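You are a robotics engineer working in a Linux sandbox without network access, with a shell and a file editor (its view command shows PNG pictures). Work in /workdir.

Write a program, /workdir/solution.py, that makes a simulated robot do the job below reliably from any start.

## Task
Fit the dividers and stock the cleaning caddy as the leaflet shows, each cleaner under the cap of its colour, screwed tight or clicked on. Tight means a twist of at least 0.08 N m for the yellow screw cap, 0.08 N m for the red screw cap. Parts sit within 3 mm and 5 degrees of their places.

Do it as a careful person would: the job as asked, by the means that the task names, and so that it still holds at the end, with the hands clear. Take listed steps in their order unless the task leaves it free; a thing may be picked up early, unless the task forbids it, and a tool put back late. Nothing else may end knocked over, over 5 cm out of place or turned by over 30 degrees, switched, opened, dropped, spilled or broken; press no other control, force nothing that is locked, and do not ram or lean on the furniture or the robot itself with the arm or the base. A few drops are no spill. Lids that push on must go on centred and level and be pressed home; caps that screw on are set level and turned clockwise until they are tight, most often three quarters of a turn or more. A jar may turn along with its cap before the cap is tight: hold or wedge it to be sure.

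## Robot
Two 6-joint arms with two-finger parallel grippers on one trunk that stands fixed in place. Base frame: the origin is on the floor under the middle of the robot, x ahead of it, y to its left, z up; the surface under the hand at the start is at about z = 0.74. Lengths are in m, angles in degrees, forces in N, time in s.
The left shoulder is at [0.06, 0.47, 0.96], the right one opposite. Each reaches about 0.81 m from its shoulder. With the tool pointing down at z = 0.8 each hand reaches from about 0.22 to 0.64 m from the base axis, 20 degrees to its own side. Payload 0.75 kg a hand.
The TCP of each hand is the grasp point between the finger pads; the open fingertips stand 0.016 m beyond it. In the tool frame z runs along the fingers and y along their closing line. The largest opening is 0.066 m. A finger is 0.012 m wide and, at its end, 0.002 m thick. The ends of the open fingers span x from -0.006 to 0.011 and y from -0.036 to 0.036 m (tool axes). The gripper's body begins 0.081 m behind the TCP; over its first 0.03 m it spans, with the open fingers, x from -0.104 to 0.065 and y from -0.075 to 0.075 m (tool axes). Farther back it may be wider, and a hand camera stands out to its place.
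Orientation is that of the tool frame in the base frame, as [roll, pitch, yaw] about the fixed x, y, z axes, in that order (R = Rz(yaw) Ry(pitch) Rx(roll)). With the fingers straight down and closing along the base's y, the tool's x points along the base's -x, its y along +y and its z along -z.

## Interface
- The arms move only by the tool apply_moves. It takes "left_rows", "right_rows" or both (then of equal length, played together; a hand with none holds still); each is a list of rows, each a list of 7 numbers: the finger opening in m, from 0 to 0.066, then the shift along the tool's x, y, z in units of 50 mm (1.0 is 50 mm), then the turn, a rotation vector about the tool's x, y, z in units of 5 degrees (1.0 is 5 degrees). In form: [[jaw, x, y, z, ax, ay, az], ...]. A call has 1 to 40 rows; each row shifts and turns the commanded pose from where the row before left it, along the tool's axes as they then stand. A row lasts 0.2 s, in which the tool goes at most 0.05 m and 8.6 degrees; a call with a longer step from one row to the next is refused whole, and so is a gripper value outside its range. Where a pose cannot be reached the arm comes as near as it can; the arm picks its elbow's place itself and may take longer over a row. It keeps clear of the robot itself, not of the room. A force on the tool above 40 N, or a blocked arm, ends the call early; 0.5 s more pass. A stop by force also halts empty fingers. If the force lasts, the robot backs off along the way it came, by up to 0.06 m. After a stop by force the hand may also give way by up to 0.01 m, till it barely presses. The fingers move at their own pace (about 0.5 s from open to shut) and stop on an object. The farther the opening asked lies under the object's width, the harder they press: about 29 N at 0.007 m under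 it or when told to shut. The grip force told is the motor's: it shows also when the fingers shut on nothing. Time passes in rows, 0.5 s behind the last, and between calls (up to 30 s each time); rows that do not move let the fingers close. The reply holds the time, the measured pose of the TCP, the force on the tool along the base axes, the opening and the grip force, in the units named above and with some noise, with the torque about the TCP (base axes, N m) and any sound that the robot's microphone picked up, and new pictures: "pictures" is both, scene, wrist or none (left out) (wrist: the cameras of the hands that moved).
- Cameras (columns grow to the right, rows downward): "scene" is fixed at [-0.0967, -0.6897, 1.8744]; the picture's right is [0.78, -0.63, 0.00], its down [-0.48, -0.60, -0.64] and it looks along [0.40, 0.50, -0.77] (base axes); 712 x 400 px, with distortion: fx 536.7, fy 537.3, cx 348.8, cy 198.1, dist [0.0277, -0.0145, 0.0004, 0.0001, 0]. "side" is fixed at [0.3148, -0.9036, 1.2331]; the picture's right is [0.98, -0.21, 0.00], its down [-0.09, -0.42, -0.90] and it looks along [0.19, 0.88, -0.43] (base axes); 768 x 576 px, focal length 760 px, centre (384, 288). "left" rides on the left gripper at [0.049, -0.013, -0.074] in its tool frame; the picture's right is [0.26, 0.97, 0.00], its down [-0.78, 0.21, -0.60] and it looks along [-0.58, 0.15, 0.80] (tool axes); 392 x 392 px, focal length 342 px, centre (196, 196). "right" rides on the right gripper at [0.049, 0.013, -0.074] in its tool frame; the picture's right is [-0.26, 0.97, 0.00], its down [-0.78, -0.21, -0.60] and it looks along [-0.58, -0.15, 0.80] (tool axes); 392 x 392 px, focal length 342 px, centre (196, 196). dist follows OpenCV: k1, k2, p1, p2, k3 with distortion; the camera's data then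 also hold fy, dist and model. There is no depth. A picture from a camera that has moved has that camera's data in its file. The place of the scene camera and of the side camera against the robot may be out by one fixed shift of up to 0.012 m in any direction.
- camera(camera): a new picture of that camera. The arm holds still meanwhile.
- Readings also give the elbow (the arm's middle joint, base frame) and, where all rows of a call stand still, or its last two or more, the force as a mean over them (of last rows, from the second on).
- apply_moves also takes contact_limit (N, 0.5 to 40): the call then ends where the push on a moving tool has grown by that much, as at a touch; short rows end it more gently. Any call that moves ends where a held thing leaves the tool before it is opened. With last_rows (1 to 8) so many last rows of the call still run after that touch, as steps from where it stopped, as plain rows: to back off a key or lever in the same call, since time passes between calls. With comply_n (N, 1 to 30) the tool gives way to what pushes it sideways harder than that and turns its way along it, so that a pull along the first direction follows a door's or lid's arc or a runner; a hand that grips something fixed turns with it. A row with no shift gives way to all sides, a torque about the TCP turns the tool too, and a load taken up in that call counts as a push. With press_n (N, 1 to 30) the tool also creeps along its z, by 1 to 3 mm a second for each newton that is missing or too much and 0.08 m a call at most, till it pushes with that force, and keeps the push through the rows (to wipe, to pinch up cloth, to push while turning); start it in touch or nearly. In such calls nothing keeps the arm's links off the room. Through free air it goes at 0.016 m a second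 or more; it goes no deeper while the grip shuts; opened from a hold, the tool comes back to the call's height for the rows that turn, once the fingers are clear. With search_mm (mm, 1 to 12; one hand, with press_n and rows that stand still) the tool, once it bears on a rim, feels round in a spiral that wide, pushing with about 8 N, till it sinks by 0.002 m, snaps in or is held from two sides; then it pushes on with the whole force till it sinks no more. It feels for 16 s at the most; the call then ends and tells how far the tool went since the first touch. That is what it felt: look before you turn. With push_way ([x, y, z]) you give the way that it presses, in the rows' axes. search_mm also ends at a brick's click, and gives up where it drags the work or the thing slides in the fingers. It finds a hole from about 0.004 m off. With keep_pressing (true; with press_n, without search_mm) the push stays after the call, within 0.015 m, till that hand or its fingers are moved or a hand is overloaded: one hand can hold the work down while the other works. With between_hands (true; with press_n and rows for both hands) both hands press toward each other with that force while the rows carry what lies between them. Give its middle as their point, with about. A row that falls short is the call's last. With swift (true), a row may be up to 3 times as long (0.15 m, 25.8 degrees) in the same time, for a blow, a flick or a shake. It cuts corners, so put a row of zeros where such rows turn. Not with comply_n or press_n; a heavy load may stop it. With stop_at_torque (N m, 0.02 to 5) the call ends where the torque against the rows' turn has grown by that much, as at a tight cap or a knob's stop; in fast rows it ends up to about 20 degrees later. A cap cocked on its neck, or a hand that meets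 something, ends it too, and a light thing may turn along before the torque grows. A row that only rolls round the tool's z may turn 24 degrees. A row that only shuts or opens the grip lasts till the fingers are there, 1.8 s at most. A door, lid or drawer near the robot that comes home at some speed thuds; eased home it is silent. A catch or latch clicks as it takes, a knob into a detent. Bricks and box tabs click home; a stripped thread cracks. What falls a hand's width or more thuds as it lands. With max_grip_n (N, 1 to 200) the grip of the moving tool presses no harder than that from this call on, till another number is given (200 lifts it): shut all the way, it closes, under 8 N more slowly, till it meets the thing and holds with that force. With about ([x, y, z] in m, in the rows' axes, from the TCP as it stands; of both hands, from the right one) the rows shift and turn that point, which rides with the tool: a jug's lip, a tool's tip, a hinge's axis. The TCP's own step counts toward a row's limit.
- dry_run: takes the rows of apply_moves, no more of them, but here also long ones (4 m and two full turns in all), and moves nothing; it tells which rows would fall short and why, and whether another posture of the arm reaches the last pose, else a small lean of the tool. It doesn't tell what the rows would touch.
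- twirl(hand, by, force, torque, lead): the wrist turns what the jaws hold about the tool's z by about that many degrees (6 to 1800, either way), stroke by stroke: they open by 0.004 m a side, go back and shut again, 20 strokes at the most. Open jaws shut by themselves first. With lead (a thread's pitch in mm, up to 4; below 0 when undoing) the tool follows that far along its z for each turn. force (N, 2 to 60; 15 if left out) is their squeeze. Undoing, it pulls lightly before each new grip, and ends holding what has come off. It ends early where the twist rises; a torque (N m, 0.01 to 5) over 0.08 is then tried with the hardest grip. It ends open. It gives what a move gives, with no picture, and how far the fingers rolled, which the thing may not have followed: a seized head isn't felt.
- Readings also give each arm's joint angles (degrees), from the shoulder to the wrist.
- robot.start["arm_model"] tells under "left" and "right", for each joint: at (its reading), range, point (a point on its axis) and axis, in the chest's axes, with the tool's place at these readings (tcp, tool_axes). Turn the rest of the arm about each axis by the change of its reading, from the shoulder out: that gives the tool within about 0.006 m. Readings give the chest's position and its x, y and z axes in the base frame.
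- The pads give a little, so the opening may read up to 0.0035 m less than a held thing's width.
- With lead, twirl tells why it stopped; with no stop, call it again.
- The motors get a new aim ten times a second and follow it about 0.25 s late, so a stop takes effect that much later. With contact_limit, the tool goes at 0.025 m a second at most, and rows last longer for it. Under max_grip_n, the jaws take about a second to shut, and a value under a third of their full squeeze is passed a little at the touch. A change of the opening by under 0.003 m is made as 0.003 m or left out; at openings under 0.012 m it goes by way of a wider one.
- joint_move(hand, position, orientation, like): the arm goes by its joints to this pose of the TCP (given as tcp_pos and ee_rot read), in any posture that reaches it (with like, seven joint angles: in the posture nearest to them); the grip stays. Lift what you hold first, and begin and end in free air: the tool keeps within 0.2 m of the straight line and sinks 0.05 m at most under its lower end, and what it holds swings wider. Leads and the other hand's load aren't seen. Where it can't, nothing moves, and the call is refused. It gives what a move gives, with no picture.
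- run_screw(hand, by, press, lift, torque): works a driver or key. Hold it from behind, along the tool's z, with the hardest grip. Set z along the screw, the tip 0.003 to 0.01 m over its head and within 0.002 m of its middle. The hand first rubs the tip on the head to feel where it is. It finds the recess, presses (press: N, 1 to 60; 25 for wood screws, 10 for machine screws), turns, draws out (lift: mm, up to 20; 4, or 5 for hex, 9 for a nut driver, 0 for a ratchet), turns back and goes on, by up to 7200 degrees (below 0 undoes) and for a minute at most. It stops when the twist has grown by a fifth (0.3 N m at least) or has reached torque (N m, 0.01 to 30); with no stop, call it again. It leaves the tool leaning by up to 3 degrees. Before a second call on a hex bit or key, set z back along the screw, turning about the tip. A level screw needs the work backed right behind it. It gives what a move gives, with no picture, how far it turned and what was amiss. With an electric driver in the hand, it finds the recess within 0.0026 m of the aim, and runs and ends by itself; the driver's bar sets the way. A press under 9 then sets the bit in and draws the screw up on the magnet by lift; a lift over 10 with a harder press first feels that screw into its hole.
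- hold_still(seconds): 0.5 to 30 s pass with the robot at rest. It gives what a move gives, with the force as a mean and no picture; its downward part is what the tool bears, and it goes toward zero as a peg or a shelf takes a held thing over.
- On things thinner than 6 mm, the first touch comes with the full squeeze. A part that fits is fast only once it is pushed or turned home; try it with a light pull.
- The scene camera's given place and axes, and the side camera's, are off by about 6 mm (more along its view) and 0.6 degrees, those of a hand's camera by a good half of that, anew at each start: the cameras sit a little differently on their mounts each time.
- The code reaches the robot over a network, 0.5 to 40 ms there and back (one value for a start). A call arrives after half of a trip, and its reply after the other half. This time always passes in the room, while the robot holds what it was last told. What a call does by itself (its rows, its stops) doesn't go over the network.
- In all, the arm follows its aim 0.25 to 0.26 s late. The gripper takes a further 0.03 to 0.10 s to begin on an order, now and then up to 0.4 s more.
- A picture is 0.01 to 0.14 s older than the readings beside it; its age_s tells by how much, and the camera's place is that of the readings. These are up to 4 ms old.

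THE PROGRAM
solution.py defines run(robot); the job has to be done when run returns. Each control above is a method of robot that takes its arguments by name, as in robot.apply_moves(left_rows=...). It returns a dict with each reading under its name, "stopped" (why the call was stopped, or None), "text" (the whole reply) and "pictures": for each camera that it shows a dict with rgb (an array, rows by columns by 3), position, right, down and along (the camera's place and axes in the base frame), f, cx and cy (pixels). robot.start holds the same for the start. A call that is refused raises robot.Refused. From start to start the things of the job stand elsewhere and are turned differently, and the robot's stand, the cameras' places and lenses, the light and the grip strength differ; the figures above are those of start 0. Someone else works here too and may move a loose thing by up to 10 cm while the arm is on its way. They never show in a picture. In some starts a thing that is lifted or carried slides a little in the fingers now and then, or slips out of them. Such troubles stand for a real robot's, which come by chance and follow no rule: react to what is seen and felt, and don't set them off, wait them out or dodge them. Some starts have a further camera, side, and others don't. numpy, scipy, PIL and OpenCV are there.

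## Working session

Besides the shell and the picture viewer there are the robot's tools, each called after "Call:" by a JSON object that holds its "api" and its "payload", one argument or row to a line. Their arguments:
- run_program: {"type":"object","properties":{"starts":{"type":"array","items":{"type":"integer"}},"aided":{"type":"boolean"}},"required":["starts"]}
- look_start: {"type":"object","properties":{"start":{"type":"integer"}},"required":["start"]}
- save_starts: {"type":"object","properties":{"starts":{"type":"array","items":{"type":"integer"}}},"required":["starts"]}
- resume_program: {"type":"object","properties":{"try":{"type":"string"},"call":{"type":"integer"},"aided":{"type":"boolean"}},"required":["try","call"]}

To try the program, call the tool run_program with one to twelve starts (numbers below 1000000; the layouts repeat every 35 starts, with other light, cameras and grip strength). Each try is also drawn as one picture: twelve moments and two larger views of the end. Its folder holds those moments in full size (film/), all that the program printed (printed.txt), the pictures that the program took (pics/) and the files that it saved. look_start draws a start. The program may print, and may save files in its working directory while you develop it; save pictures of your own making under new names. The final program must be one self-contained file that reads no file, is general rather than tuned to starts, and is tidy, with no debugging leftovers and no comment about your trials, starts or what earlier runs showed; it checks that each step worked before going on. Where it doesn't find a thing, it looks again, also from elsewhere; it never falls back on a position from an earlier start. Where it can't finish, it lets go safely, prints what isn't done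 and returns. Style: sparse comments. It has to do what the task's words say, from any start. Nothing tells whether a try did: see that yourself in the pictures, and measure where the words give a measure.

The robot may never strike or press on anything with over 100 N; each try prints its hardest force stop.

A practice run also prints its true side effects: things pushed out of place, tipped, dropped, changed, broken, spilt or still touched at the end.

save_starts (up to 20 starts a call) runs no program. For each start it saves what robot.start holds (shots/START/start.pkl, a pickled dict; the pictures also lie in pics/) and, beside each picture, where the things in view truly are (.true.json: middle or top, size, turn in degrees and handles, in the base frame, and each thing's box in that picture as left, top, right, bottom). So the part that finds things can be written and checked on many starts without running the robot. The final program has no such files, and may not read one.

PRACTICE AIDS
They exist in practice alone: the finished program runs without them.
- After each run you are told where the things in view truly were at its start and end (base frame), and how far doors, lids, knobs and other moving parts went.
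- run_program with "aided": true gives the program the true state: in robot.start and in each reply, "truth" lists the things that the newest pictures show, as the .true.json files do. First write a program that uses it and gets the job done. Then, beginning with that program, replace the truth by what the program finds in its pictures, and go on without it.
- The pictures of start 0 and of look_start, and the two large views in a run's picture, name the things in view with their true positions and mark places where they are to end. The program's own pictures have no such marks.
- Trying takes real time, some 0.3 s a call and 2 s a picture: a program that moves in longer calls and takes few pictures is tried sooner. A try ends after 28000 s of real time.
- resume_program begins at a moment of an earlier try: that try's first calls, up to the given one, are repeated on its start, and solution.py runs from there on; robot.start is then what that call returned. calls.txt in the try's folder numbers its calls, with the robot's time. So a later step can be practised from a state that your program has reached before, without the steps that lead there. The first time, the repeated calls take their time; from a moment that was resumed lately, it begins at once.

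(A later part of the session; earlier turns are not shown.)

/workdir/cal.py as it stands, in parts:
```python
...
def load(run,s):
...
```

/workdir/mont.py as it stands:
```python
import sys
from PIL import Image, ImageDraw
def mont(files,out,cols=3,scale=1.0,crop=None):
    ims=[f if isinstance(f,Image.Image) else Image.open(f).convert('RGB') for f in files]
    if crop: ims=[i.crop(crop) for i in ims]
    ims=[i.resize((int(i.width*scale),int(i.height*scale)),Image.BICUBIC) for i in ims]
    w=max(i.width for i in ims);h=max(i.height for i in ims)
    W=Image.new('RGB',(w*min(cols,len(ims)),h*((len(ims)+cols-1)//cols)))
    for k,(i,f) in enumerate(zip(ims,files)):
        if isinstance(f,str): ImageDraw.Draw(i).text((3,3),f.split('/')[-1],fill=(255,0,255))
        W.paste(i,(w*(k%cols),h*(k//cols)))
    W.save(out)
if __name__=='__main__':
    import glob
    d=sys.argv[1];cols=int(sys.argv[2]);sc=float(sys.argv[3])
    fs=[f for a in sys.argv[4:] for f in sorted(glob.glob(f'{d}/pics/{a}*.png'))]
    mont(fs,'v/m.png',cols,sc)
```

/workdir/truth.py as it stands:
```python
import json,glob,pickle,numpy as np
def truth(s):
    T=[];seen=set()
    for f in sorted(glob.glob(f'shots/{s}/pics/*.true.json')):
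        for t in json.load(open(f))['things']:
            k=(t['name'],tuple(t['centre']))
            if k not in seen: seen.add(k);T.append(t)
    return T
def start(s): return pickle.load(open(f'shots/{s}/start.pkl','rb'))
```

```bash
cd /workdir && sed -n 340,480p runs/044_start4011/full.txt | sed 's/  */ /g' | cut -c1-200
```

```text
trouble: TEST drop lift
 TRUE short divider [0.292, -0.004, 0.772] yaw=179.0 tilt=0 foot_top_z=[0.744, 0.8]
 TRUE short divider [0.547, 0.167, 0.762] yaw=-96.0 tilt=87 foot_top_z=[0.758, 0.765]
the short divider 2 slipped out
[213] 319s 1 l [0.5509, 0.1889, 0.8236] w0.0109 g0.0 F[-7.8, 4.4, 0.3] 
[214] 320s 5 l [0.5424, 0.1936, 0.8823] w0.0109 g0.0 F[3.7, -2.5, -1.7] 
 miss [ 0.19 -0.19 -1.28 0.20 0.04 0.24] sag [ 0.01 0.56 0.71 -0.05 -0.16 0.00]
[215] 321s joint_move l [0.5434, 0.1931, 0.8855] w0.0109 g0.1 F[3.9, -1.7, 0.4] 
[216] 322s 1 l [0.5431, 0.1933, 0.8856] w0.0661 g0.1 F[-2.6, 0.9, -0.4] 
[217] 323s 1 r [0.3208, -0.2038, 0.9183] w0.0661 g0.0 F[0.9, 0.8, 1.9] 
[218] 324s 3 r [0.3211, -0.2035, 0.9509] w0.0661 g0.1 F[-0.2, 0.6, -2.7] 
 miss [ 0.81 0.29 2.56 0.12 -0.08 0.24] sag [ -0.12 0.40 0.83 -0.12 -0.38 -0.02]
[219] 325s joint_move r [0.3208, -0.2035, 0.951] w0.0661 g0.0 F[0.9, 0.9, 0.4] 
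[220] 326s 1 r [0.3208, -0.2035, 0.951] w0.0661 g0.1 F[2.2, 1.0, -0.1] 
[221] 328s 8 r [0.1956, -0.0807, 1.0109] w0.0661 g0.1 F[-2.1, -4.7, -1.1] 
 [222] right sees purple_cap:0.92 blue_cap:1.00 green_cap:0.90 orange_cap:1.00 red_cap:1.00 yellow_cap:1.00 caddy:0.58 short_divi:0.94 long_divid:0.96 short_divi:0.60
=== checkpoint 222 call 222
[223] 332s 16 l [0.425, 0.1295, 0.9289] w0.0661 g0.1 F[4.2, -5.1, -0.8] 
 [224] left sees purple_cap:1.00 blue_cap:0.98 green_cap:0.91 orange_cap:0.97 red_cap:1.00
[225] 334s 5 l [0.4162, 0.2173, 0.9355] w0.0661 g0.1 F[4.7, -4.2, -0.5] 
 [226] left sees orange_cap:1.00 red_cap:1.00 yellow_cap:1.00 green_cap:0.91 purple_cap:0.86 blue_cap:0.98
[227] 335s 5 l [0.4582, 0.2811, 0.9302] w0.0661 g0.1 F[-3.2, 1.9, -0.3] 
 [228] left sees orange_cap:0.96 red_cap:0.90 green_cap:0.96 blue_cap:0.98 purple_cap:0.95
[229] 337s 5 l [0.5262, 0.3093, 0.9318] w0.0661 g0.0 F[-4.4, 1.0, -1.2] 
 [230] left sees red_cap:0.92 orange_cap:0.97 green_cap:0.91 blue_cap:0.91 purple_cap:0.98 caddy:0.86
 located [550.81 165.91 762.31] up [ 0.99 -0.10 0.10] along [ 0.10 0.99 0.00] 6056 5514.2485 5593.4707
 TRUE long divider [0.293, 0.03, 0.772] yaw=89.0 tilt=0 foot_top_z=[0.744, 0.8]
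 TRUE short divider [0.292, -0.004, 0.772] yaw=179.0 tilt=0 foot_top_z=[0.744, 0.8]
 TRUE short divider [0.547, 0.167, 0.762] yaw=-96.0 tilt=87 foot_top_z=[0.758, 0.765]
 slot marks [ 0.10 0.01 0.01 0.00 0.01 0.01 0.01 0.01 0.01 0.02 0.01 0.02 0.02 0.01 0.01 0.01 0.02]
 slot marks [ 0.10 0.72 0.71 0.73 0.68 0.69 0.68 0.68 0.66 0.71 0.67 0.70 0.72 0.60 0.62 0.61 0.64]
=== checkpoint 231 call 231
 pinch left 15.178144236909388 [-44.40 0.00 27.95] 0.05587165236135795
[232] 342s 6 l [0.5309, 0.1206, 0.8454] w0.0661 g0.0 F[-5.0, 4.6, 0.0] 
 [233] left sees blue_cap:0.92 short_divi:0.99
[234] 343s 3 l [0.5341, 0.1215, 0.8198] w0.0661 g0.1 F[-7.1, 4.8, 0.2] 
 miss [ -5.46 2.55 -11.90 0.94 1.40 -0.13] sag [ -0.03 -0.57 1.00 0.01 -0.70 -0.01]
[235] 345s 6 l [0.5357, 0.1231, 0.7603] w0.0661 g0.0 F[-6.0, 3.9, 1.4] 
 miss [ -6.14 3.91 -15.42 1.71 1.70 0.22] sag [ 0.04 0.01 0.41 -0.09 0.57 0.15]
[236] 347s 7 l [0.5401, 0.121, 0.7616] w0.0661 g0.0 F[-5.8, 3.7, 1.5] 
 miss [ -1.62 1.95 -13.96 0.14 0.45 -0.17] sag [ 0.00 0.01 0.71 -0.04 -0.33 0.05]
[237] 349s 7 l [0.5355, 0.1218, 0.7599] w0.0661 g0.0 F[1.9, -1.3, -1.0] 
 miss [ -6.32 2.69 -15.73 1.03 1.06 -0.05] sag [ 0.07 0.01 1.00 -0.10 -0.44 0.13]
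[238] 350s 4 l [0.5403, 0.1194, 0.7602] w0.0661 g0.0 F[4.1, -2.5, 0.5] 
 miss [ -1.75 0.31 -6.34 0.13 0.36 -0.08] sag [ 0.07 0.01 1.00 -0.10 -0.44 0.13]
[239] 356s 1 l [0.5409, 0.1208, 0.7608] w0.0157 g32.8 F[-4.4, 3.5, 1.4] 
[240] 358s 8 l [0.5379, 0.1235, 0.8058] w0.0154 g33.0 F[1.1, -1.2, -8.3] 
 miss [ -2.93 2.61 -15.03 0.82 1.12 -0.02] sag [ 0.07 1.20 1.00 -0.10 -0.62 0.11]
[241] 361s 11 r [0.2945, -0.3272, 1.0026] w0.0661 g0.1 F[3.5, 1.1, 0.8] 
[242] 363s 32 l [0.5179, 0.1398, 0.8015] w0.0157 g0.0 F[-4.7, 2.8, -1.0] stopped in row 7 (left hand): the force on the tool passed its limit at 40 N (the readings are from after the stop); the comman
trouble: stopped on the way: stopped in row 7 (left hand): the force on the tool passed its limit at 40 N (the readings are from after the stop); the commanded pose is now the measured one
 TRUE short divider [0.272, 0.001, 0.772] yaw=-170.0 tilt=0 foot_top_z=[0.744, 0.8]
 TRUE short divider [0.526, 0.185, 0.77] yaw=-93.0 tilt=157 foot_top_z=[0.744, 0.797]
[244] 365s 5 l [0.5207, 0.1372, 0.8823] w0.0 g22.2 F[-0.2, 0.3, -2.1] 
trouble: the short divider 2 has slipped
 TRUE short divider [0.272, 0.001, 0.772] yaw=-170.0 tilt=0 foot_top_z=[0.744, 0.8]
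 TRUE short divider [0.523, 0.184, 0.761] yaw=-86.0 tilt=123 foot_top_z=[0.744, 0.777]
the short divider 2 slipped out
[246] 366s 1 l [0.5215, 0.1366, 0.8829] w0.0109 g0.1 F[8.9, -6.5, 0.4] 
[247] 367s 3 l [0.5142, 0.1416, 0.9298] w0.0109 g0.1 F[7.5, -6.1, 0.6] 
 miss [ 0.91 -0.85 17.01 -1.09 -1.47 0.02] sag [ 0.07 1.20 1.00 -0.10 -0.62 0.11]
[248] 368s joint_move l [0.5133, 0.1423, 0.9306] w0.0109 g0.1 F[-0.9, 0.7, -2.5] 
[249] 369s 1 l [0.5135, 0.1417, 0.9331] w0.0661 g0.0 F[-2.3, 1.2, -2.0] 
[250] 369s 1 r [0.2943, -0.3274, 1.0021] w0.0661 g0.0 F[0.3, 0.5, 0.0] 
[251] 370s 3 r [0.296, -0.3258, 1.0337] w0.0661 g0.0 F[-0.1, 0.6, -1.8] 
 miss [ 1.76 1.43 1.65 0.28 -0.21 -0.14] sag [ -0.01 0.30 0.80 -0.15 -0.41 0.00]
[252] 371s joint_move r [0.2956, -0.3259, 1.034] w0.0661 g0.1 F[2.4, 1.2, 0.8] 
[253] 372s 1 r [0.2956, -0.3259, 1.034] w0.0661 g0.1 F[1.4, 1.6, 1.5] 
[254] 374s 7 r [0.1967, -0.0828, 1.0108] w0.0661 g0.1 F[-1.7, -2.9, -2.2] 
 [255] right sees blue_cap:1.00 orange_cap:0.96 caddy:0.04 short_divi:0.29
[256] 376s 6 r [0.282, -0.0962, 0.9974] w0.0661 g0.0 F[-2.0, -3.3, -1.1] 
 refit caddy 0.13 -> 0.81 [ 8.91 -16.04 -15.86 -0.13 3.50 -7.53]
 [257] right sees orange_cap:1.00 caddy:0.81 short_divi:0.95
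=== checkpoint 257 call 257
[258] 380s 16 l [0.3849, 0.1369, 0.9396] w0.0661 g0.1 F[4.3, -4.5, 0.7] 
 [259] left sees purple_cap:1.00 orange_cap:0.79 blue_cap:0.27 green_cap:0.03
[260] 382s 6 l [0.3625, 0.2325, 0.9343] w0.0661 g0.2 F[4.0, -3.0, -0.8] 
 [261] left sees orange_cap:0.76 purple_cap:0.71 red_cap:0.42 green_cap:0.03 blue_cap:0.29
[262] 384s 5 l [0.3981, 0.3029, 0.9324] w0.0661 g0.1 F[3.7, -1.2, -0.7] 
 [263] left sees orange_cap:0.89 purple_cap:0.96 red_cap:0.31 blue_cap:0.58
[264] 386s 5 l [0.4697, 0.3297, 0.9294] w0.0661 g0.0 F[-3.8, 0.8, -0.3] 
 refit caddy 0.17 -> 0.72 [ 17.90 1.51 0.83 -0.67 1.72 -2.17]
 [265] left sees red_cap:0.85 blue_cap:0.98 purple_cap:0.97 orange_cap:0.24 green_cap:0.05 caddy:0.72
 located [560.78 163.03 767.79] up [ 0.88 0.07 -0.47] along [ -0.10 0.99 -0.03] 4103 3729.1555 4008.707
 TRUE long divider [0.267, 0.035, 0.772] yaw=100.0 tilt=0 foot_top_z=[0.744, 0.8]
 TRUE short divider [0.272, 0.001, 0.772] yaw=-170.0 tilt=0 foot_top_z=[0.744, 0.8]
 TRUE short divider [0.523, 0.184, 0.761] yaw=-86.0 tilt=123 foot_top_z=[0.744, 0.777]
 slot marks [ 0.10 0.01 0.01 0.12 0.38 0.02 0.02 0.02 0.12 0.04 0.02 0.01 0.01 0.04 0.02 0.02 0.01]
 slot marks [ 0.10 0.77 0.75 0.64 0.56 0.60 0.56 0.52 0.53 0.49 0.44 0.48 0.49 0.48 0.58 0.56 0.52]
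=== checkpoint 266 call 266
 pinch left 26.716888949512665 [ 44.40 0.00 27.95] 0.05537497781262597
[267] 390s 4 l [0.5493, 0.2426, 0.843] w0.0661 g0.1 F[-8.0, 2.5, -0.7] 
 [268] left sees short_divi:0.81 green_cap:0.05 blue_cap:1.00 purple_sha:0.22 blue_can:0.00
[269] 392s 4 l [0.5374, 0.2415, 0.8163] w0.0661 g0.1 F[0.3, -0.2, 1.6] 
 miss [ -1.52 -1.33 -5.50 -0.20 1.05 0.13] sag [ 0.07 0.28 0.06 -0.21 -0.07 0.10]
[270] 394s 7 l [0.5339, 0.2327, 0.7859] w0.0633 g0.0 F[-1.7, 4.2, 26.0] 
 miss [ 5.32 7.96 14.75 0.01 0.24 1.75] sag [ -0.55 -0.98 0.02 -0.16 0.70 0.55]
trouble: the fingers do not come down around the short divider 2
 TRUE short divider [0.272, 0.001, 0.772] yaw=-170.0 tilt=0 foot_top_z=[0.744, 0.8]
 TRUE short divider [0.525, 0.183, 0.761] yaw=-86.0 tilt=123 foot_top_z=[0.744, 0.777]
[272] 394s 1 l [0.5339, 0.2326, 0.7859] w0.0633 g0.1 F[-2.1, 3.9, 26.0] 
[273] 396s 5 l [0.5299, 0.2268, 0.8282] w0.0661 g0.0 F[-0.1, -0.1, -1.9] 
 miss [ -5.11 -5.46 -17.98 0.38 1.21 -0.91] sag [ -0.55 -0.98 0.02 -0.16 0.70 0.55]
[274] 397s joint_move l [0.5273, 0.223, 0.8201] w0.0661 g0.0 F[1.6, -1.6, 0.9] 
[275] 397s 1 l [0.5271, 0.223, 0.8189] w0.0661 g0.1 F[1.4, -0.8, 1.1] 
[276] 398s 1 r [0.2821, -0.0962, 0.9972] w0.0661 g0.1 F[-1.7, -4.0, -0.9] 
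[277] 399s 3 r [0.2823, -0.0948, 1.0275] w0.0661 g0.0 F[-0.4, -0.4, -2.4] 
 miss [ -0.30 0.70 0.34 0.11 0.17 0.21] sag [ 0.05 0.27 0.98 -0.16 -0.39 0.19]
[278] 400s joint_move r [0.2826, -0.0947, 1.0279] w0.0661 g0.0 F[1.4, 2.2, 0.3] 
[279] 401s 1 r [0.2826, -0.0946, 1.0279] w0.0661 g0.1 F[0.8, 1.7, 0.7] 
[280] 402s 6 r [0.1919, -0.0796, 1.0024] w0.0661 g0.0 F[2.5, 5.6, 2.0] 
 [281] right sees purple_cap:1.00 orange_cap:0.97 red_cap:0.80 short_divi:0.88 blue_cap:0.64 caddy:0.39
[282] 404s 5 r [0.2787, -0.106, 1.0005] w0.0661 g0.0 F[-1.7, -0.8, 0.4] 
 refit caddy 0.22 -> 0.83 [ 6.11 -6.52 -5.08 -0.22 -0.13 -0.68]
 [283] right sees purple_cap:1.00 green_cap:0.94 orange_cap:0.93 red_cap:1.00 caddy:0.83 short_divi:0.97
=== checkpoint 283 call 283
[284] 410s 22 l [0.4167, 0.1276, 0.9052] w0.0661 g0.0 F[-3.7, 4.4, -0.8] 
 [285] left sees purple_cap:1.00 blue_cap:0.99 green_cap:0.92 orange_cap:1.00 red_cap:1.00
[286] 412s 7 l [0.4075, 0.2195, 0.9094] w0.0661 g0.0 F[3.6, -4.1, 0.1] 
 [287] left sees orange_cap:1.00 red_cap:0.91 green_cap:0.90 purple_cap:0.84 blue_cap:0.96
[288] 414s 5 l [0.4493, 0.2807, 0.9205] w0.0661 g0.0 F[-1.1, 0.5, -2.0] 
 [289] left sees orange_cap:0.90 red_cap:0.71 green_cap:0.88 blue_cap:0.94 purple_cap:0.93
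[290] 415s 5 l [0.5222, 0.3057, 0.9193] w0.0661 g0.1 F[-4.7, 1.1, -0.8] 
 [291] left sees red_cap:0.98 orange_cap:1.00 green_cap:0.94 blue_cap:1.00 purple_cap:0.95 caddy:0.75
 located [559.56 161.83 763.20] up [ 0.87 0.08 -0.49] along [ -0.10 1.00 -0.01] 5224 5039.413 5134.82
 TRUE long divider [0.267, 0.035, 0.772] yaw=100.0 tilt=0 foot_top_z=[0.744, 0.8]
 TRUE short divider [0.272, 0.001, 0.772] yaw=-170.0 tilt=0 foot_top_z=[0.744, 0.8]
 TRUE short divider [0.525, 0.182, 0.761] yaw=-86.0 tilt=123 foot_top_z=[0.744, 0.777]
 slot marks [ 0.10 0.02 0.01 0.01 0.11 0.02 0.02 0.01 0.05 0.01 0.01 0.01 0.02 0.01 0.01 0.01 0.01]
 slot marks [ 0.10 0.74 0.48 0.50 0.48 0.72 0.70 0.68 0.65 0.64 0.61 0.60 0.56 0.52 0.58 0.60 0.57]
=== checkpoint 292 call 292
 pinch left 41.01511359830204 [ 44.40 0.00 27.95] 0.0533620003662545
[293] 424s 25 l [0.547, 0.2282, 0.838] w0.0661 g0.0 F[-3.6, 2.7, 1.0] 
 [294] left sees green_cap:0.80 red_cap:0.97 orange_cap:1.00 short_divi:0.89 yellow_cap:0.00
[295] 425s 3 l [0.5353, 0.2304, 0.8157] w0.0661 g0.0 F[8.6, -4.6, -1.8] 
 miss [ -1.93 -1.79 -4.25 0.08 0.39 -0.12] sag [ 0.03 0.57 0.85 -0.10 -0.24 -0.14]
[296] 427s 7 l [0.5293, 0.2296, 0.7818] w0.0644 g0.1 F[-4.1, 2.0, 21.2] 
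 miss [ 5.02 -0.34 16.02 -0.54 -1.08 0.92] sag [ -0.14 -1.03 0.88 -0.06 -0.02 0.44]
trouble: the fingers do not come down around the short divider 2
 TRUE short divider [0.272, 0.001, 0.772] yaw=-170.0 tilt=0 foot_top_z=[0.744, 0.8]
 TRUE short divider [0.526, 0.182, 0.761] yaw=-86.0 tilt=123 foot_top_z=[0.744, 0.777]
```

```bash
cd /workdir && ls runs/044_start4011/ov | tr '\n' ' '; cat ov.py
```

```text
012l.jpg 012r.jpg 015r.jpg 023l.jpg 025l.jpg 030l.jpg 031r.jpg 033l.jpg 054r.jpg 056l.jpg 058l.jpg 060l.jpg 062l.jpg 065l.jpg 074l.jpg 076l.jpg 078l.jpg 080l.jpg 082l.jpg 084l.jpg 086l.jpg 089l.jpg 097r.jpg 099r.jpg 101r.jpg 103r.jpg 106r.jpg 108r.jpg 118l.jpg 119r.jpg 122l.jpg 123r.jpg 125l.jpg 126r.jpg 128l.jpg 129r.jpg 131l.jpg 132r.jpg 136l.jpg 137r.jpg 139l.jpg 161r.jpg 163l.jpg 165l.jpg 167l.jpg 169l.jpg 172l.jpg 180l.jpg 181r.jpg 184l.jpg 185r.jpg 187l.jpg 188r.jpg 190l.jpg 191r.jpg 193l.jpg 194r.jpg 198l.jpg 199r.jpg 201l.jpg 222r.jpg 224l.jpg 226l.jpg 228l.jpg 230l.jpg 233l.jpg 255r.jpg 257r.jpg 259l.jpg 261l.jpg 263l.jpg 265l.jpg 268l.jpg 281r.jpg 283r.jpg 285l.jpg 287l.jpg 289l.jpg 291l.jpg 294l.jpg 307r.jpg 309r.jpg 311l.jpg 313l.jpg 315l.jpg 317l.jpg 320l.jpg 333r.jpg 335l.jpg 337l.jpg 339l.jpg 341l.jpg 344l.jpg 357r.jpg 359l.jpg 361l.jpg 363l.jpg 365l.jpg 368l.jpg 381r.jpg 383l.jpg 385l.jpg 387l.jpg 389l.jpg 392l.jpg import sys,glob
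from mont import mont
d=glob.glob('runs/'+sys.argv[1]+'*')[0];cols=int(sys.argv[2]);sc=float(sys.argv[3])
fs=[]
for a in sys.argv[4:]:
    if '-' in a:
        lo,hi=map(int,a.split('-'));fs+=[f for f in sorted(glob.glob(d+'/ov/*.jpg')) if lo<=int(f.split('/')[-1][:3])<=hi]
    else: fs+=glob.glob(f'{d}/ov/{int(a):03d}*.jpg')
mont(fs,'v/m.png',cols,sc)
```

```bash
cd /workdir && cat lib.py | head -80; cat > t57.py <<'E'
import pickle,glob,sys,numpy as np
L=[]
for f in sorted(glob.glob('runs/'+sys.argv[1]+'/log_*.pkl')): L+=pickle.load(open(f,'rb'))
for n in range(int(sys.argv[2]),int(sys.argv[3])):
    name,kw,r=L[n]
    if name=='camera': continue
    print(n,name,r['left_joint angles'],r['left_tcp_pos'],r['left_ee_rot'],[l for l in r['text'].split('\n') if l and not l.startswith(('left_','right_','chest','t:'))])
E
python3 t57.py 044_start4011 228 243
```

```text
import glob,pickle,time,sys
import os
for _f in sorted(glob.glob('/workdir/'+os.environ.get('SRC','src')+'/*.py')): exec(compile(open(_f).read(),_f,'exec'))
import truth as TR
from PIL import Image
from mont import mont
np.set_printoptions(suppress=True,linewidth=200,formatter={'float':lambda x:'%6.2f'%x})
U=np.repeat([MM,DEG],3)
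def tname(n):
    w=n.split()
    if n=='cleaning caddy': return 'caddy'
    if w[-1] in('cap','lid'): return w[0]+' cap'
    return n
def true_pose(things,thing):
    c=[t for t in things if thing.name.startswith(tname(t['name']))]
    if not c: return None
    t=min(c,key=lambda t:np.linalg.norm(np.array(t['centre'])-thing.centre()))
    return t
def errs(sc,things):
    for th in sc.known():
        t=true_pose(things,th)
        if t is None: continue
        per={'caddy':np.pi,'divider':np.pi,'bottle':np.pi/2}.get(th.kind)
        print('   %-16s'%th.name,(th.centre()-t['centre'])/MM,'%5.1f'%(wrap(heading(th.where())-t['yaw']*DEG,per)/DEG if per else 0),'sd',np.sqrt(np.diag(sc.belief.P)[th.slots])/U)
def overlay(sc,arm,pic,scale=1.5,things=None):
    im=cv2.resize(pic.rgb,None,fx=scale,fy=scale,interpolation=cv2.INTER_CUBIC);C=arm.camera.where()
    arm.fingers.solids=finger_shapes(round(arm.width,4),True)
    for th in (things or sc.known())+[arm.fingers]:
        if th.pose is None: continue
        o=Outline(pic,th,inv(C)@th.where(),sc.pieces(C,th))
        if len(o.uv)==0: continue
        off,w=o.search(pic,3);good=((abs(off)<1.1)&(w>.08)).any(1)
        for uv,g in zip(o.uv,good): cv2.circle(im,tuple(int(x) for x in ((uv+.5)*scale-.5)*8),8,(255,0,255) if g else (0,255,255),-1,8,3)
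    return Image.fromarray(im)
class Replay:
    Refused=KeyError
    def __init__(s,L): s.L=L;s.start=L[0][2];s.n=0
    def __getattr__(s,name):
        def f(**kw):
            s.n+=1;assert s.L[s.n][0]==name,(s.n,name,s.L[s.n][0]);return s.L[s.n][2]
        return f
def load_log(d): return sum((pickle.load(open(f,'rb')) for f in sorted(glob.glob(d+'/log*.pkl'))),[])
def truth_of(L):
    T={}
    for _,_,r in L:
        for t in r.get('truth',()): T[(t['name'],round(t['centre'][0],2) if t['name']=='short divider' else 0)]=t
    return list(T.values())
class _U(pickle.Unpickler):
    def persistent_load(s,n): return globals().get(n)
def load_ck(path): return _U(open('/workdir/runs/'+path,'rb')).load()
def load_at(run,n): return _U(open(f'/workdir/v/at_{run}_{n}.pkl','rb')).load()
229 apply_moves [20.0, 29.8, 0.0, 71.6, -2.4, 79.0, -83.3] [0.5262, 0.3093, 0.9318] [-179.8, -2.4, 76.3] ["left joints allow a turn about the tool's z of: [90.0, -250.0]"]
232 apply_moves [38.1, 54.8, 0.0, 42.9, -4.6, 79.6, -60.1] [0.5309, 0.1206, 0.8454] [175.4, -2.6, 81.2] ["left joints allow a turn about the tool's z of: [110.0, -230.0]"]
234 apply_moves [37.7, 62.0, 0.0, 33.6, -4.1, 85.3, -60.3] [0.5341, 0.1215, 0.8198] [178.8, -3.9, 81.7] ["left joints allow a turn about the tool's z of: [110.0, -230.0]"]
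235 apply_moves [37.6, 67.6, 0.0, 33.8, -4.5, 80.2, -59.8] [0.5357, 0.1231, 0.7603] [179.2, -4.6, 81.8] ["left joints allow a turn about the tool's z of: [110.0, -230.0]"]
236 apply_moves [37.3, 66.6, 0.0, 35.6, -4.0, 77.5, -60.5] [0.5401, 0.121, 0.7616] [177.8, -3.2, 81.4] ["left joints allow a turn about the tool's z of: [110.0, -230.0]"]
237 apply_moves [37.7, 66.5, 0.0, 36.3, -4.4, 78.0, -60.0] [0.5355, 0.1218, 0.7599] [178.5, -4.0, 81.5] ["left joints allow a turn about the tool's z of: [110.0, -230.0]"]
238 apply_moves [37.4, 67.1, 0.0, 34.9, -4.0, 77.6, -60.3] [0.5403, 0.1194, 0.7602] [177.7, -3.2, 81.5] ["left joints allow a turn about the tool's z of: [110.0, -230.0]"]
239 apply_moves [37.2, 67.1, 0.0, 34.7, -3.9, 77.9, -60.8] [0.5409, 0.1208, 0.7608] [177.9, -3.2, 81.2] ["left joints allow a turn about the tool's z of: [110.0, -230.0]"]
240 apply_moves [37.2, 64.2, 0.0, 32.0, -3.9, 85.0, -61.0] [0.5379, 0.1235, 0.8058] [179.1, -3.9, 81.4] ["left joints allow a turn about the tool's z of: [110.0, -230.0]"]
241 apply_moves [37.3, 64.0, 0.0, 31.9, -3.9, 85.1, -61.0] [0.5386, 0.1231, 0.8082] [179.0, -3.8, 81.4] ["right joints allow a turn about the tool's z of: [170.0, -180.0]"]
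242 apply_moves [37.1, 62.4, 0.0, 36.7, -3.6, 88.2, -61.1] [0.5179, 0.1398, 0.8015] [-175.4, -6.6, 81.3] ["left joints allow a turn about the tool's z of: [110.0, -230.0]", 'stops so far: 1, the hardest at 40 N', 'stopped in row 7 (left hand): the force on the tool passed its limit at 40 N (the readings are from after the stop); the commanded pose is now the measured one']
```

```bash
cd /workdir && cat src/d_belief.py src/f_scene.py
```

```text
SLIP = np.array([4 * MM, 0.7 * MM, 6 * MM, 1.5 * DEG, 6 * DEG, 1.5 * DEG])


def lever(R, p):
    """Maps a shift, and a turn about p, both in the axes R, to a twist about the base origin."""
    return np.block([[R, skew(p) @ R], [np.zeros((3, 3)), R]])


class Belief:
    """A Kalman filter over the errors of both arms, of their cameras and of every thing's pose."""

    def __init__(self):
        self.P, self.members = np.zeros((0, 0)), []

    def enrol(self, member, sigmas):
        first = len(self.P)
        self.P = block_diag(self.P, np.diag(sigmas ** 2))
        self.members.append(member)
        return np.arange(first, len(self.P))

    def fade(self, slots, keep, sigmas):
        self.P[slots] *= keep
        self.P[:, slots] *= keep
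        self.P[slots, slots] += sigmas ** 2

    def between(self, camera, node):
        """The node's pose in the camera, how the errors bear on it, and its covariance."""
        C, T = camera.where(), node.where()
        G = np.linalg.solve(lever(C[:3, :3], T[:3, 3]), node.jacobian() - camera.jacobian())
        return inv(C) @ T, G, G @ self.P @ G.T + np.diag(spread(0.1, 0.1, 0.05, 0.05) ** 2)

    def fuse(self, G, S, fit):
        PG, H = self.P @ G.T, fit.information
        change = PG @ np.linalg.solve(S, fit.step)
        self.P -= PG @ np.linalg.solve(np.eye(6) + H @ S, H) @ PG.T
        self.P = (self.P + self.P.T) / 2
        for member in self.members:
            member.correct(change[member.slots])


class Node:
    """An estimated pose, held in the frame of the hand or thing that carries it."""

    label = (0, 0)

    def __init__(self, belief, name, solids=(), pose=None, parent=None, sigmas=np.zeros(6)):
        self.belief, self.name, self.solids, self.pose, self.parent = belief, name, solids, pose, parent
        self.slots = belief.enrol(self, sigmas)

    def where(self):
        return self.pose if self.parent is None else self.parent.where() @ self.pose

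    def jacobian(self):
        J = np.zeros((6, len(self.belief.P))) if self.parent is None else self.parent.jacobian()
        axes = np.eye(3) if self.parent is None else self.parent.where()[:3, :3]
        J[:, self.slots] += lever(axes, self.where()[:3, 3])
        return J

    def correct(self, change):
        if self.pose is not None:
            self.pose = nudge(self.pose, change)

    def loosen(self, sigmas):
        self.belief.fade(self.slots, 1, sigmas)

    def slide(self, share, sigmas=SLIP):
        """Allow for a held thing's slip: it shifts between the pads and swings about the line through them."""
        B = np.linalg.inv(lever(np.eye(3), self.pose[:3, 3])) * sigmas * share
        self.belief.P[np.ix_(self.slots, self.slots)] += B @ B.T

    def put(self, pose, sigmas, parent=None):
        self.pose, self.parent = pose, parent
        self.belief.fade(self.slots, 0, sigmas)

    def hand_to(self, parent):
        T, J, P = self.where(), self.jacobian(), self.belief.P
        if parent is None:
            M = np.linalg.solve(lever(np.eye(3), T[:3, 3]), J)
        else:
            M = np.linalg.solve(lever(parent.where()[:3, :3], T[:3, 3]), J - parent.jacobian())
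            T = inv(parent.where()) @ T
        P[self.slots] = M @ P
        P[:, self.slots] = P @ M.T
        self.pose, self.parent = T, parent


class Thing(Node):
    def __init__(self, belief, name, kind, paint, solids):
        super().__init__(belief, name, solids)
        self.kind, self.paint, self.seat, self.origin = kind, paint, None, None
        self.fast = self.doubted = self.fallen = False
        corners = np.vstack([solid.verts for solid in solids])
        self.half, self.height = corners.max(0)[:2], corners[:, 2].max()
        if kind in ("can", "shaker"):
            self.label = 0.4 * self.height, 0.27 * self.height
        self.middle = UP * self.height / 2
        self.radius = np.linalg.norm(corners - self.middle, axis=1).max()

    def rides_on(self, carrier):
        return self.parent is carrier or isinstance(self.parent, Thing) and self.parent.rides_on(carrier)

    def corners(self):
        return carry(self.where(), np.vstack([solid.verts for solid in self.solids]))

    def centre(self):
        return carry(self.where(), self.middle)

    def top(self):
        return carry(self.where(), UP * self.height)
FAIR_FIT, GOOD_FIT, CLEAR_FIT = 0.32, 0.42, 0.6
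PLAINNESS = {"screw cap": 0, "push cap": 0, "bottle": 1, "caddy": 2, "can": 3, "shaker": 3, "divider": 4}
DEBUG = False  # dbg


class Scene:
    """The things of the job, and what the hands' cameras tell about them."""

    def __init__(self, start):
        belief = self.belief = Belief()
        self.left, self.right = Arm(belief, "left", start), Arm(belief, "right", start)
        self.arms = (self.left, self.right)
        self.caddy = Thing(belief, "caddy", "caddy", "white", caddy_shape())
        self.dividers = [Thing(belief, "long divider", "divider", "teal", long_shape())] + [
            Thing(belief, f"short divider {k}", "divider", "teal", short_shape()) for k in (1, 2)]
        self.cleaners = [Thing(belief, f"{colour} {kind}", kind, colour, CLEANER_SHAPES[kind](colour))
                         for colour, kind, _, _ in STOCK]
        self.caps = [Thing(belief, f"{colour} cap", "screw cap" if kind == "bottle" else "push cap", colour,
                           cap_shape(colour, *CAP_SIZES[kind])) for colour, kind, _, _ in STOCK]
        self.rack = Thing(belief, "rack", "rack", "teal", rack_shape(dict(zip(self.dividers, CLIPS))))
        self.tray = Thing(belief, "tray", "tray", "none", tray_shape())
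        self.tray.put(np.eye(4), np.zeros(6), self.rack)
        self.things = [self.caddy] + self.dividers + self.cleaners + self.caps

    def known(self):
        return [thing for thing in self.things if thing.pose is not None]

    def cap_on(self, thing):
        return next((cap for cap in self.caps if cap.parent is thing), None)

    @staticmethod
    def loose(things):
        return [thing for thing in things if thing.parent is None]

    def racked(self):
        return [divider for divider in self.loose(self.dividers) if not divider.fallen]

    def pieces(self, C, without=None, toward=None):
        """The solids that a camera at C may see; with toward, only those in line with that thing."""
        back = inv(C)
        pieces = [("stand", ROBOT_STAND, back)]
        for thing in self.known():
            T = back @ thing.where()
            if thing is not without and (toward is None or self.in_line(C[:3, 3], thing, toward)):
                pieces += [(thing.name, solid, T) for solid in thing.solids]
        for arm in self.arms:
            T = back @ arm.where()
            if arm.fingers is not without:
                own = norm(C[:3, 3] - arm.camera.where()[:3, 3]) < MM
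                solids = finger_shapes(round(arm.width, 4), False) + ([] if own else GRIPPER)
                pieces += [(arm.name, solid, T) for solid in solids]
        return pieces

    @staticmethod
    def in_line(eye, a, b):
        u, v = a.centre() - eye, b.centre() - eye
        apart = np.arccos(np.clip(u @ v / norm(u) / norm(v), -1, 1))
        return apart < np.arcsin(min(1, a.radius / norm(u))) + np.arcsin(min(1, b.radius / norm(v))) + 0.1

    def fit(self, arm, pic, node, within=None):
        T, G, S = self.belief.between(arm.camera, node)
        others = self.pieces(arm.camera.where(), node, node if isinstance(node, Thing) else None)
        return G, S, trace(pic, node, T, S, others, within)

    def fit_fingers(self, arm, pic):
        arm.fingers.solids = finger_shapes(round(arm.width, 4), True)
        return self.fit(arm, pic, arm.fingers)

    @staticmethod
    def in_view(arm, pic, thing):
        Q = carry(inv(arm.camera.where()), thing.centre())
        margin = thing.radius / max(Q[2], 0.05) * pic.focal[0] * 0.7
        return Q[2] > 0.03 and norm(Q) < 0.65 and pic.inside(pic.project(Q[None]), -margin)[0]

    def observe(self, arm, pic, things, focus):
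        """Refine the things' poses from a picture, the plainest first; returns the share found of each outline."""
        shares, eye = {}, arm.camera.where()[:3, 3]
        queue = [thing for thing in things if thing.pose is not None and self.in_view(arm, pic, thing)]
        queue.sort(key=lambda thing: (PLAINNESS[thing.kind], norm(thing.centre() - eye)))
        for last in (False, True):
            waiting, queue = queue, []
            for thing in waiting:
                fitted = thing.fast and thing in self.dividers
                if fitted and (self.caddy in queue or shares.get(self.caddy, 1) < GOOD_FIT):
                    queue.append(thing)  # its few borders are easily mistaken while the caddy is in doubt
                    continue
                G, S, fit = self.fit(arm, pic, thing)
                if fit is None or self.mistakable(arm, thing, S):
                    continue
                if fit.share < CLEAR_FIT:
                    if not last:
                        queue.append(thing)
                        continue
                    if fit.points < 30 or fitted or self.hidden(arm, pic, thing):
                        continue
                    if thing in [self.cap_on(sought) or sought for sought in focus]:
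                        G, S, fit = self.refit(arm, pic, thing, fit) or (G, S, fit)
                if fit.share > GOOD_FIT:
                    self.belief.fuse(G, S, fit._replace(information=fit.information * ramp(fit.share, 0.35, 0.8)))
                shares[thing], thing.doubted = fit.share, fit.share < (GOOD_FIT if thing.doubted else 0.15)
        return shares

    def mistakable(self, arm, thing, S):
        """Whether a divider's place is so uncertain that its neighbour could be taken for it."""
        across = arm.camera.where()[:3, :3].T @ thing.where()[:3, 1]
        return thing in self.dividers and across @ S[:3, :3] @ across > 0.011 ** 2

    def hidden(self, arm, pic, thing):
        return (thing is not self.caddy and not thing.rides_on(arm)
                and self.filled(arm.camera.where(), pic, thing, thing.where())[0] < 0.25)

    def refit(self, arm, pic, thing, poor):
        """A clearly better fit on the idea that the thing has been pushed, or has slid in the fingers."""
        saved, moved = self.belief.P.copy(), thing.parent if thing.fast else thing
        if moved.parent in self.arms:
            moved.slide(1)
        elif moved.parent in self.cleaners:
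            moved.loosen(spread(3, 3, 4, 0))
        else:
            moved.loosen(spread(6, 1, 3 if moved.kind == "divider" else 0.5, 4))
        G, S, fit = self.fit(arm, pic, thing)
        if fit and fit.share > max(0.52, poor.share + 0.25) and fit.points > 0.6 * poor.points:
            print('   refit',thing.name,'%.2f -> %.2f'%(poor.share,fit.share),fit.step/U)  # dbg
            return G, S, fit
        self.belief.P = saved

    @staticmethod
    def on_level(C, pic, uv, z):
        rays = pic.rays(uv) @ C[:3, :3].T
        return C[:3, 3] + rays * ((z - C[2, 3]) / np.minimum(rays[:, 2], -0.05))[:, None]

    @staticmethod
    def silhouette(C, pic, thing, pose, paint, grow=0):
        mask, T = np.zeros(pic.rgb.shape[:2], np.uint8), inv(C) @ pose
        for solid in thing.solids:
            Q = carry(T, solid.verts)
            if solid.paint == paint and Q[:, 2].min() > 0.01:
                cv2.fillConvexPoly(mask, cv2.convexHull(np.rint(pic.project(Q)).astype(np.int32)), 1)
        return cv2.dilate(mask, np.ones((2 * grow + 1,) * 2, np.uint8)) > 0

    def unclaimed(self, C, pic, thing):
        """Where the picture has the thing's paint and no other known thing accounts for it."""
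        mask = pic.paint[thing.paint] > 0.5
        for other in self.known():
            if other is not thing and any(solid.paint == thing.paint for solid in other.solids):
                mask &= ~self.silhouette(C, pic, other, other.where(), thing.paint, 3)
        return mask

    def blob_guesses(self, C, pic, thing):
        mask, foot, guesses = self.unclaimed(C, pic, thing), TABLE + TRAY, []
        _, labels, stats, _ = cv2.connectedComponentsWithStats(mask.astype(np.uint8), connectivity=4)
        for k in 1 + np.flatnonzero(stats[1:, cv2.CC_STAT_AREA] > 120):
            blob, options = np.argwhere(labels == k)[:, ::-1], []
            for level in (0.15, 0.3, 0.45, 0.6, 0.75) if thing in self.cleaners else (0.55,):
                points = self.on_level(C, pic, blob, foot + level * thing.height)[:, :2]
                centre, yaw = points.mean(0), 0.0
                if thing.kind == "divider":
                    along = np.linalg.eigh(np.cov(points.T))[1][:, 1]
                    ends = np.percentile((points - centre) @ along, [1, 99])
                    slant = thing.height * abs((centre - C[:2, 3]) @ along) / (C[2, 3] - foot - level * thing.height)
                    if not 0.55 < np.ptp(ends) / (2 * thing.half[0] + slant) < 1.2:
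                        continue
                    centre, yaw = centre + along * ends.mean(), np.arctan2(along[1], along[0])
                if 0.15 < centre[0] < (0.77 if thing.kind == "divider" else 0.72) and abs(centre[1]) < 0.65:
                    shape = self.silhouette(C, pic, thing, standing(*centre, foot, yaw), thing.paint)
                    covered, area = (shape & mask).sum(), shape.sum()
                    if covered > (0.07 if thing in self.cleaners else 0.15) * area and len(blob) < 1.8 * area:
                        options.append((covered - 0.2 * area, centre, yaw))
            if options:
                _, centre, yaw = max(options, key=lambda option: option[0])
                guesses += [(standing(*centre, foot, yaw + turn * DEG), blob)
                            for turn in ((0, 30, -30) if thing.kind == "bottle" else (0,))]
        return guesses

    def rack_guesses(self, C, pic):
        """Slide the rack's shape, at many headings, over each large patch of its paint."""
        mask, foot, peaks = self.unclaimed(C, pic, self.rack), TABLE + TRAY, []
        vote = (np.where(mask, 1, -1) * (1 - pic.paint["dark"])).astype(np.float32)
        vote = cv2.copyMakeBorder(cv2.resize(vote, None, fx=0.5, fy=0.5, interpolation=cv2.INTER_AREA), *[24] * 4, 0)
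        _, _, stats, middles = cv2.connectedComponentsWithStats(mask.astype(np.uint8))
        last = self.rack.pose
        yaws = np.arange(0, 360, 12) * DEG if last is None else heading(last) + np.arange(-36, 37, 12) * DEG
        for uv in middles[1:][stats[1:, cv2.CC_STAT_AREA] > 700]:
            for yaw in yaws:
                at = uv
                for _ in range(2):
                    pose = standing(*self.on_level(C, pic, at, foot + 0.03)[0, :2], foot, yaw)
                    shape = self.silhouette(C, pic, self.rack, pose, "teal")[::2, ::2].astype(np.float32)
                    _, score, _, shift = cv2.minMaxLoc(cv2.matchTemplate(vote, shape, cv2.TM_CCORR))
                    at = at + 2 * (np.array(shift) - 24)
                peaks.append((score, standing(*self.on_level(C, pic, at, foot + 0.03)[0, :2], foot, yaw)))
        peaks.sort(key=lambda peak: -peak[0])
        return [(T, np.argwhere(mask & self.silhouette(C, pic, self.rack, T, "teal", 20))[:, ::-1])
                for score, T in peaks[:3] if score > 300]

    def caddy_guesses(self, C, pic):
        """Slide the rim's shape, at many headings, over a map of all that is not table."""
        pitch, corner = 4 * MM, np.array([0.05, -0.6])
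        cells = np.stack(np.meshgrid(np.arange(190), np.arange(300), indexing="ij"), -1)
        Q = carry(inv(C), np.dstack([corner + cells * pitch, np.full(cells.shape[:2], TABLE + CADDY_RIM)]))
        uv = pic.project(np.maximum(Q, (-9, -9, 0.01)).reshape(-1, 3)).reshape(cells.shape)
        solid = pic.paint["white"]
        if any(thing.parent is self.caddy for thing in self.known()):
            solid = np.max([solid] + [pic.paint[name] for name in HUES], axis=0)
        seen = pic.inside(uv) * (1 - sample(pic.paint["dark"], uv))
        top = (seen * (sample(solid, uv) - 0.5)).astype(np.float32)
        offsets = np.stack(np.meshgrid(*[np.arange(-38, 39) * pitch] * 2, indexing="ij"), -1)
        peaks, last = [], 0 if self.caddy.pose is None else heading(self.caddy.where())
        for yaw in last + np.radians(np.arange(-90, 90, 10)):
            out = (np.abs(offsets @ about(2, yaw)[:2, :2]) - (0.105, 0.069)).max(-1)
            inner, ring = out < 0, (out > 0.008) & (out < 0.032)
            score = cv2.filter2D(top, -1, inner / inner.sum() - ring / ring.sum(), borderType=cv2.BORDER_CONSTANT)
            score[int((0.68 - corner[0]) / pitch):] = -1
            cell = np.unravel_index(score.argmax(), score.shape)
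            peaks.append((score.max(), standing(*(corner + np.array(cell) * pitch), TABLE, yaw)))
        peaks.sort(key=lambda peak: -peak[0])
        return [(T, None) for score, T in peaks[:4] if score > 0.3]

    def filled(self, C, pic, thing, pose):
        """How much of the thing shows at this pose, and the share of that which has its paint; labels are left out."""
        T = inv(C) @ pose
        corners = pic.project(np.maximum(np.vstack([carry(T, solid.verts) for solid in thing.solids]), (-9, -9, 0.02)))
        uv = np.stack(np.meshgrid(*np.linspace(corners.min(0), corners.max(0), 30).T), -1).reshape(-1, 2)
        rays = pic.rays(uv)
        which, depth = cast([(thing.name, solid, T) for solid in thing.solids], rays)
        uv, rays, depth, which = (a[which >= 0] for a in (uv, rays, depth, which))
        shown = pic.inside(uv, 0) & (cast(self.pieces(C, thing, thing), rays)[1] > depth)
        plain = shown & (np.array([solid.paint for solid in thing.solids])[which] == thing.paint)
        if thing in self.cleaners:
            plain &= carry(inv(T), rays * depth[:, None])[:, 2] > 0.68 * thing.height
        if plain.sum() < 5:
            return shown.sum() / max(len(shown), 1), 0.0
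        painted = sample(pic.paint[thing.paint], uv[None, plain]) > (0.5 if thing is self.caddy else 0.2)
        return shown.mean(), painted.mean()

    def find(self, arm, pic, thing):
        """Search a picture for a thing, wherever it may stand."""
        C, best = arm.camera.where(), None
        before, saved = (thing.pose, thing.parent), self.belief.P.copy()
        sigmas = {"caddy": spread(50, 0.2, 0.1, 8), "divider": spread(50, 1, 0.7, 8), "rack": spread(50, 0.5, 0.2, 6),
                  "bottle": spread(50, 1.5, 0.2, 12)}.get(thing.kind, spread(50, 2, 0.2, 0.5))
        guesses = (self.caddy_guesses(C, pic) if thing is self.caddy
                   else self.rack_guesses(C, pic) if thing is self.rack else self.blob_guesses(C, pic, thing))
        for T, blob in guesses:
            thing.put(T, sigmas)
            G, S, fit = self.fit(arm, pic, thing, within=12)
            if fit is None or fit.points < (100 if thing in (self.caddy, self.rack) else 25):
                continue
            thing.pose = C @ nudge(inv(C) @ T, fit.step)
            shown, fill = self.filled(C, pic, thing, thing.pose)
            fill = ramp(fill, 0.7, 0.9) if thing in self.caps else ramp(fill, 0.55, 0.8)
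            merit = fit.share * ramp(shown, 0.45, 0.65) * fill
            if blob is not None:
                merit *= self.silhouette(C, pic, thing, thing.pose, thing.paint, 2)[blob[:, 1], blob[:, 0]].mean() ** 2
            if DEBUG: print('      ',thing.name,thing.pose[:3,3],'share %.2f n %d shown %.2f fill %.2f merit %.2f'%(fit.share,fit.points,shown,fill,merit),self.crowded(thing))  # dbg
            if merit > (best[0] if best else 0.42) and not self.crowded(thing):
                best = merit, T[2, 3], thing.pose, fit
        if best is None:
            (thing.pose, thing.parent), self.belief.P = before, saved
            return False
        # start anew from the fitted place, so that the guess's own error is not laid to the arm
        _, foot, found, fit = best
        sight = found[:3, 3] - C[:3, 3]
        thing.put(standing(*C[:3, 3] + sight * (foot - C[2, 3]) / sight[2], heading(found)), sigmas)
        T, G, S = self.belief.between(arm.camera, thing)
        self.belief.fuse(G, S, fit._replace(step=gap(T, inv(C) @ found)))
        thing.doubted = False
        return True

    def crowded(self, thing):
        """Whether this pose would put the thing and another loose one in the same place."""
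        for other in self.known():
            if other is not thing and other.parent is None and not other.doubted:
                for a, b in ((thing, other), (other, thing)):
                    if (np.abs(carry(inv(a.where()), b.centre())[:2]) < a.half + 0.3 * b.half.min()).all():
                        return True
        return False

    def label_side(self, arm, pic):
        """+1 if the picture shows the label where the caddy's pose has it, -1 if opposite, 0 if it cannot tell."""
        C, T = arm.camera.where(), self.caddy.where()
        for side in (1, -1):
            patch = carry(T, MM * np.array(block(np.arange(-38, 39, 4), (-70 * side,), np.arange(20, 45, 4))))
            sight = C[:3, 3] - patch.mean(0)
            if -side * T[:3, 1] @ sight < 0.17 * norm(sight):
                continue
            Q = carry(inv(C), patch)
            distance = np.linalg.norm(Q, axis=1)
            uv = pic.project(Q)
            shown = pic.inside(uv) & (cast(self.pieces(C), Q / distance[:, None])[1] > distance - 3 * MM)
            if shown.mean() > 0.35:
                teal, white = (sample(pic.paint[name], uv[None, shown]).mean() for name in ("teal", "white"))
                return side if teal > 0.25 else -side if teal < 0.04 and white > 0.5 else 0
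        return 0
```

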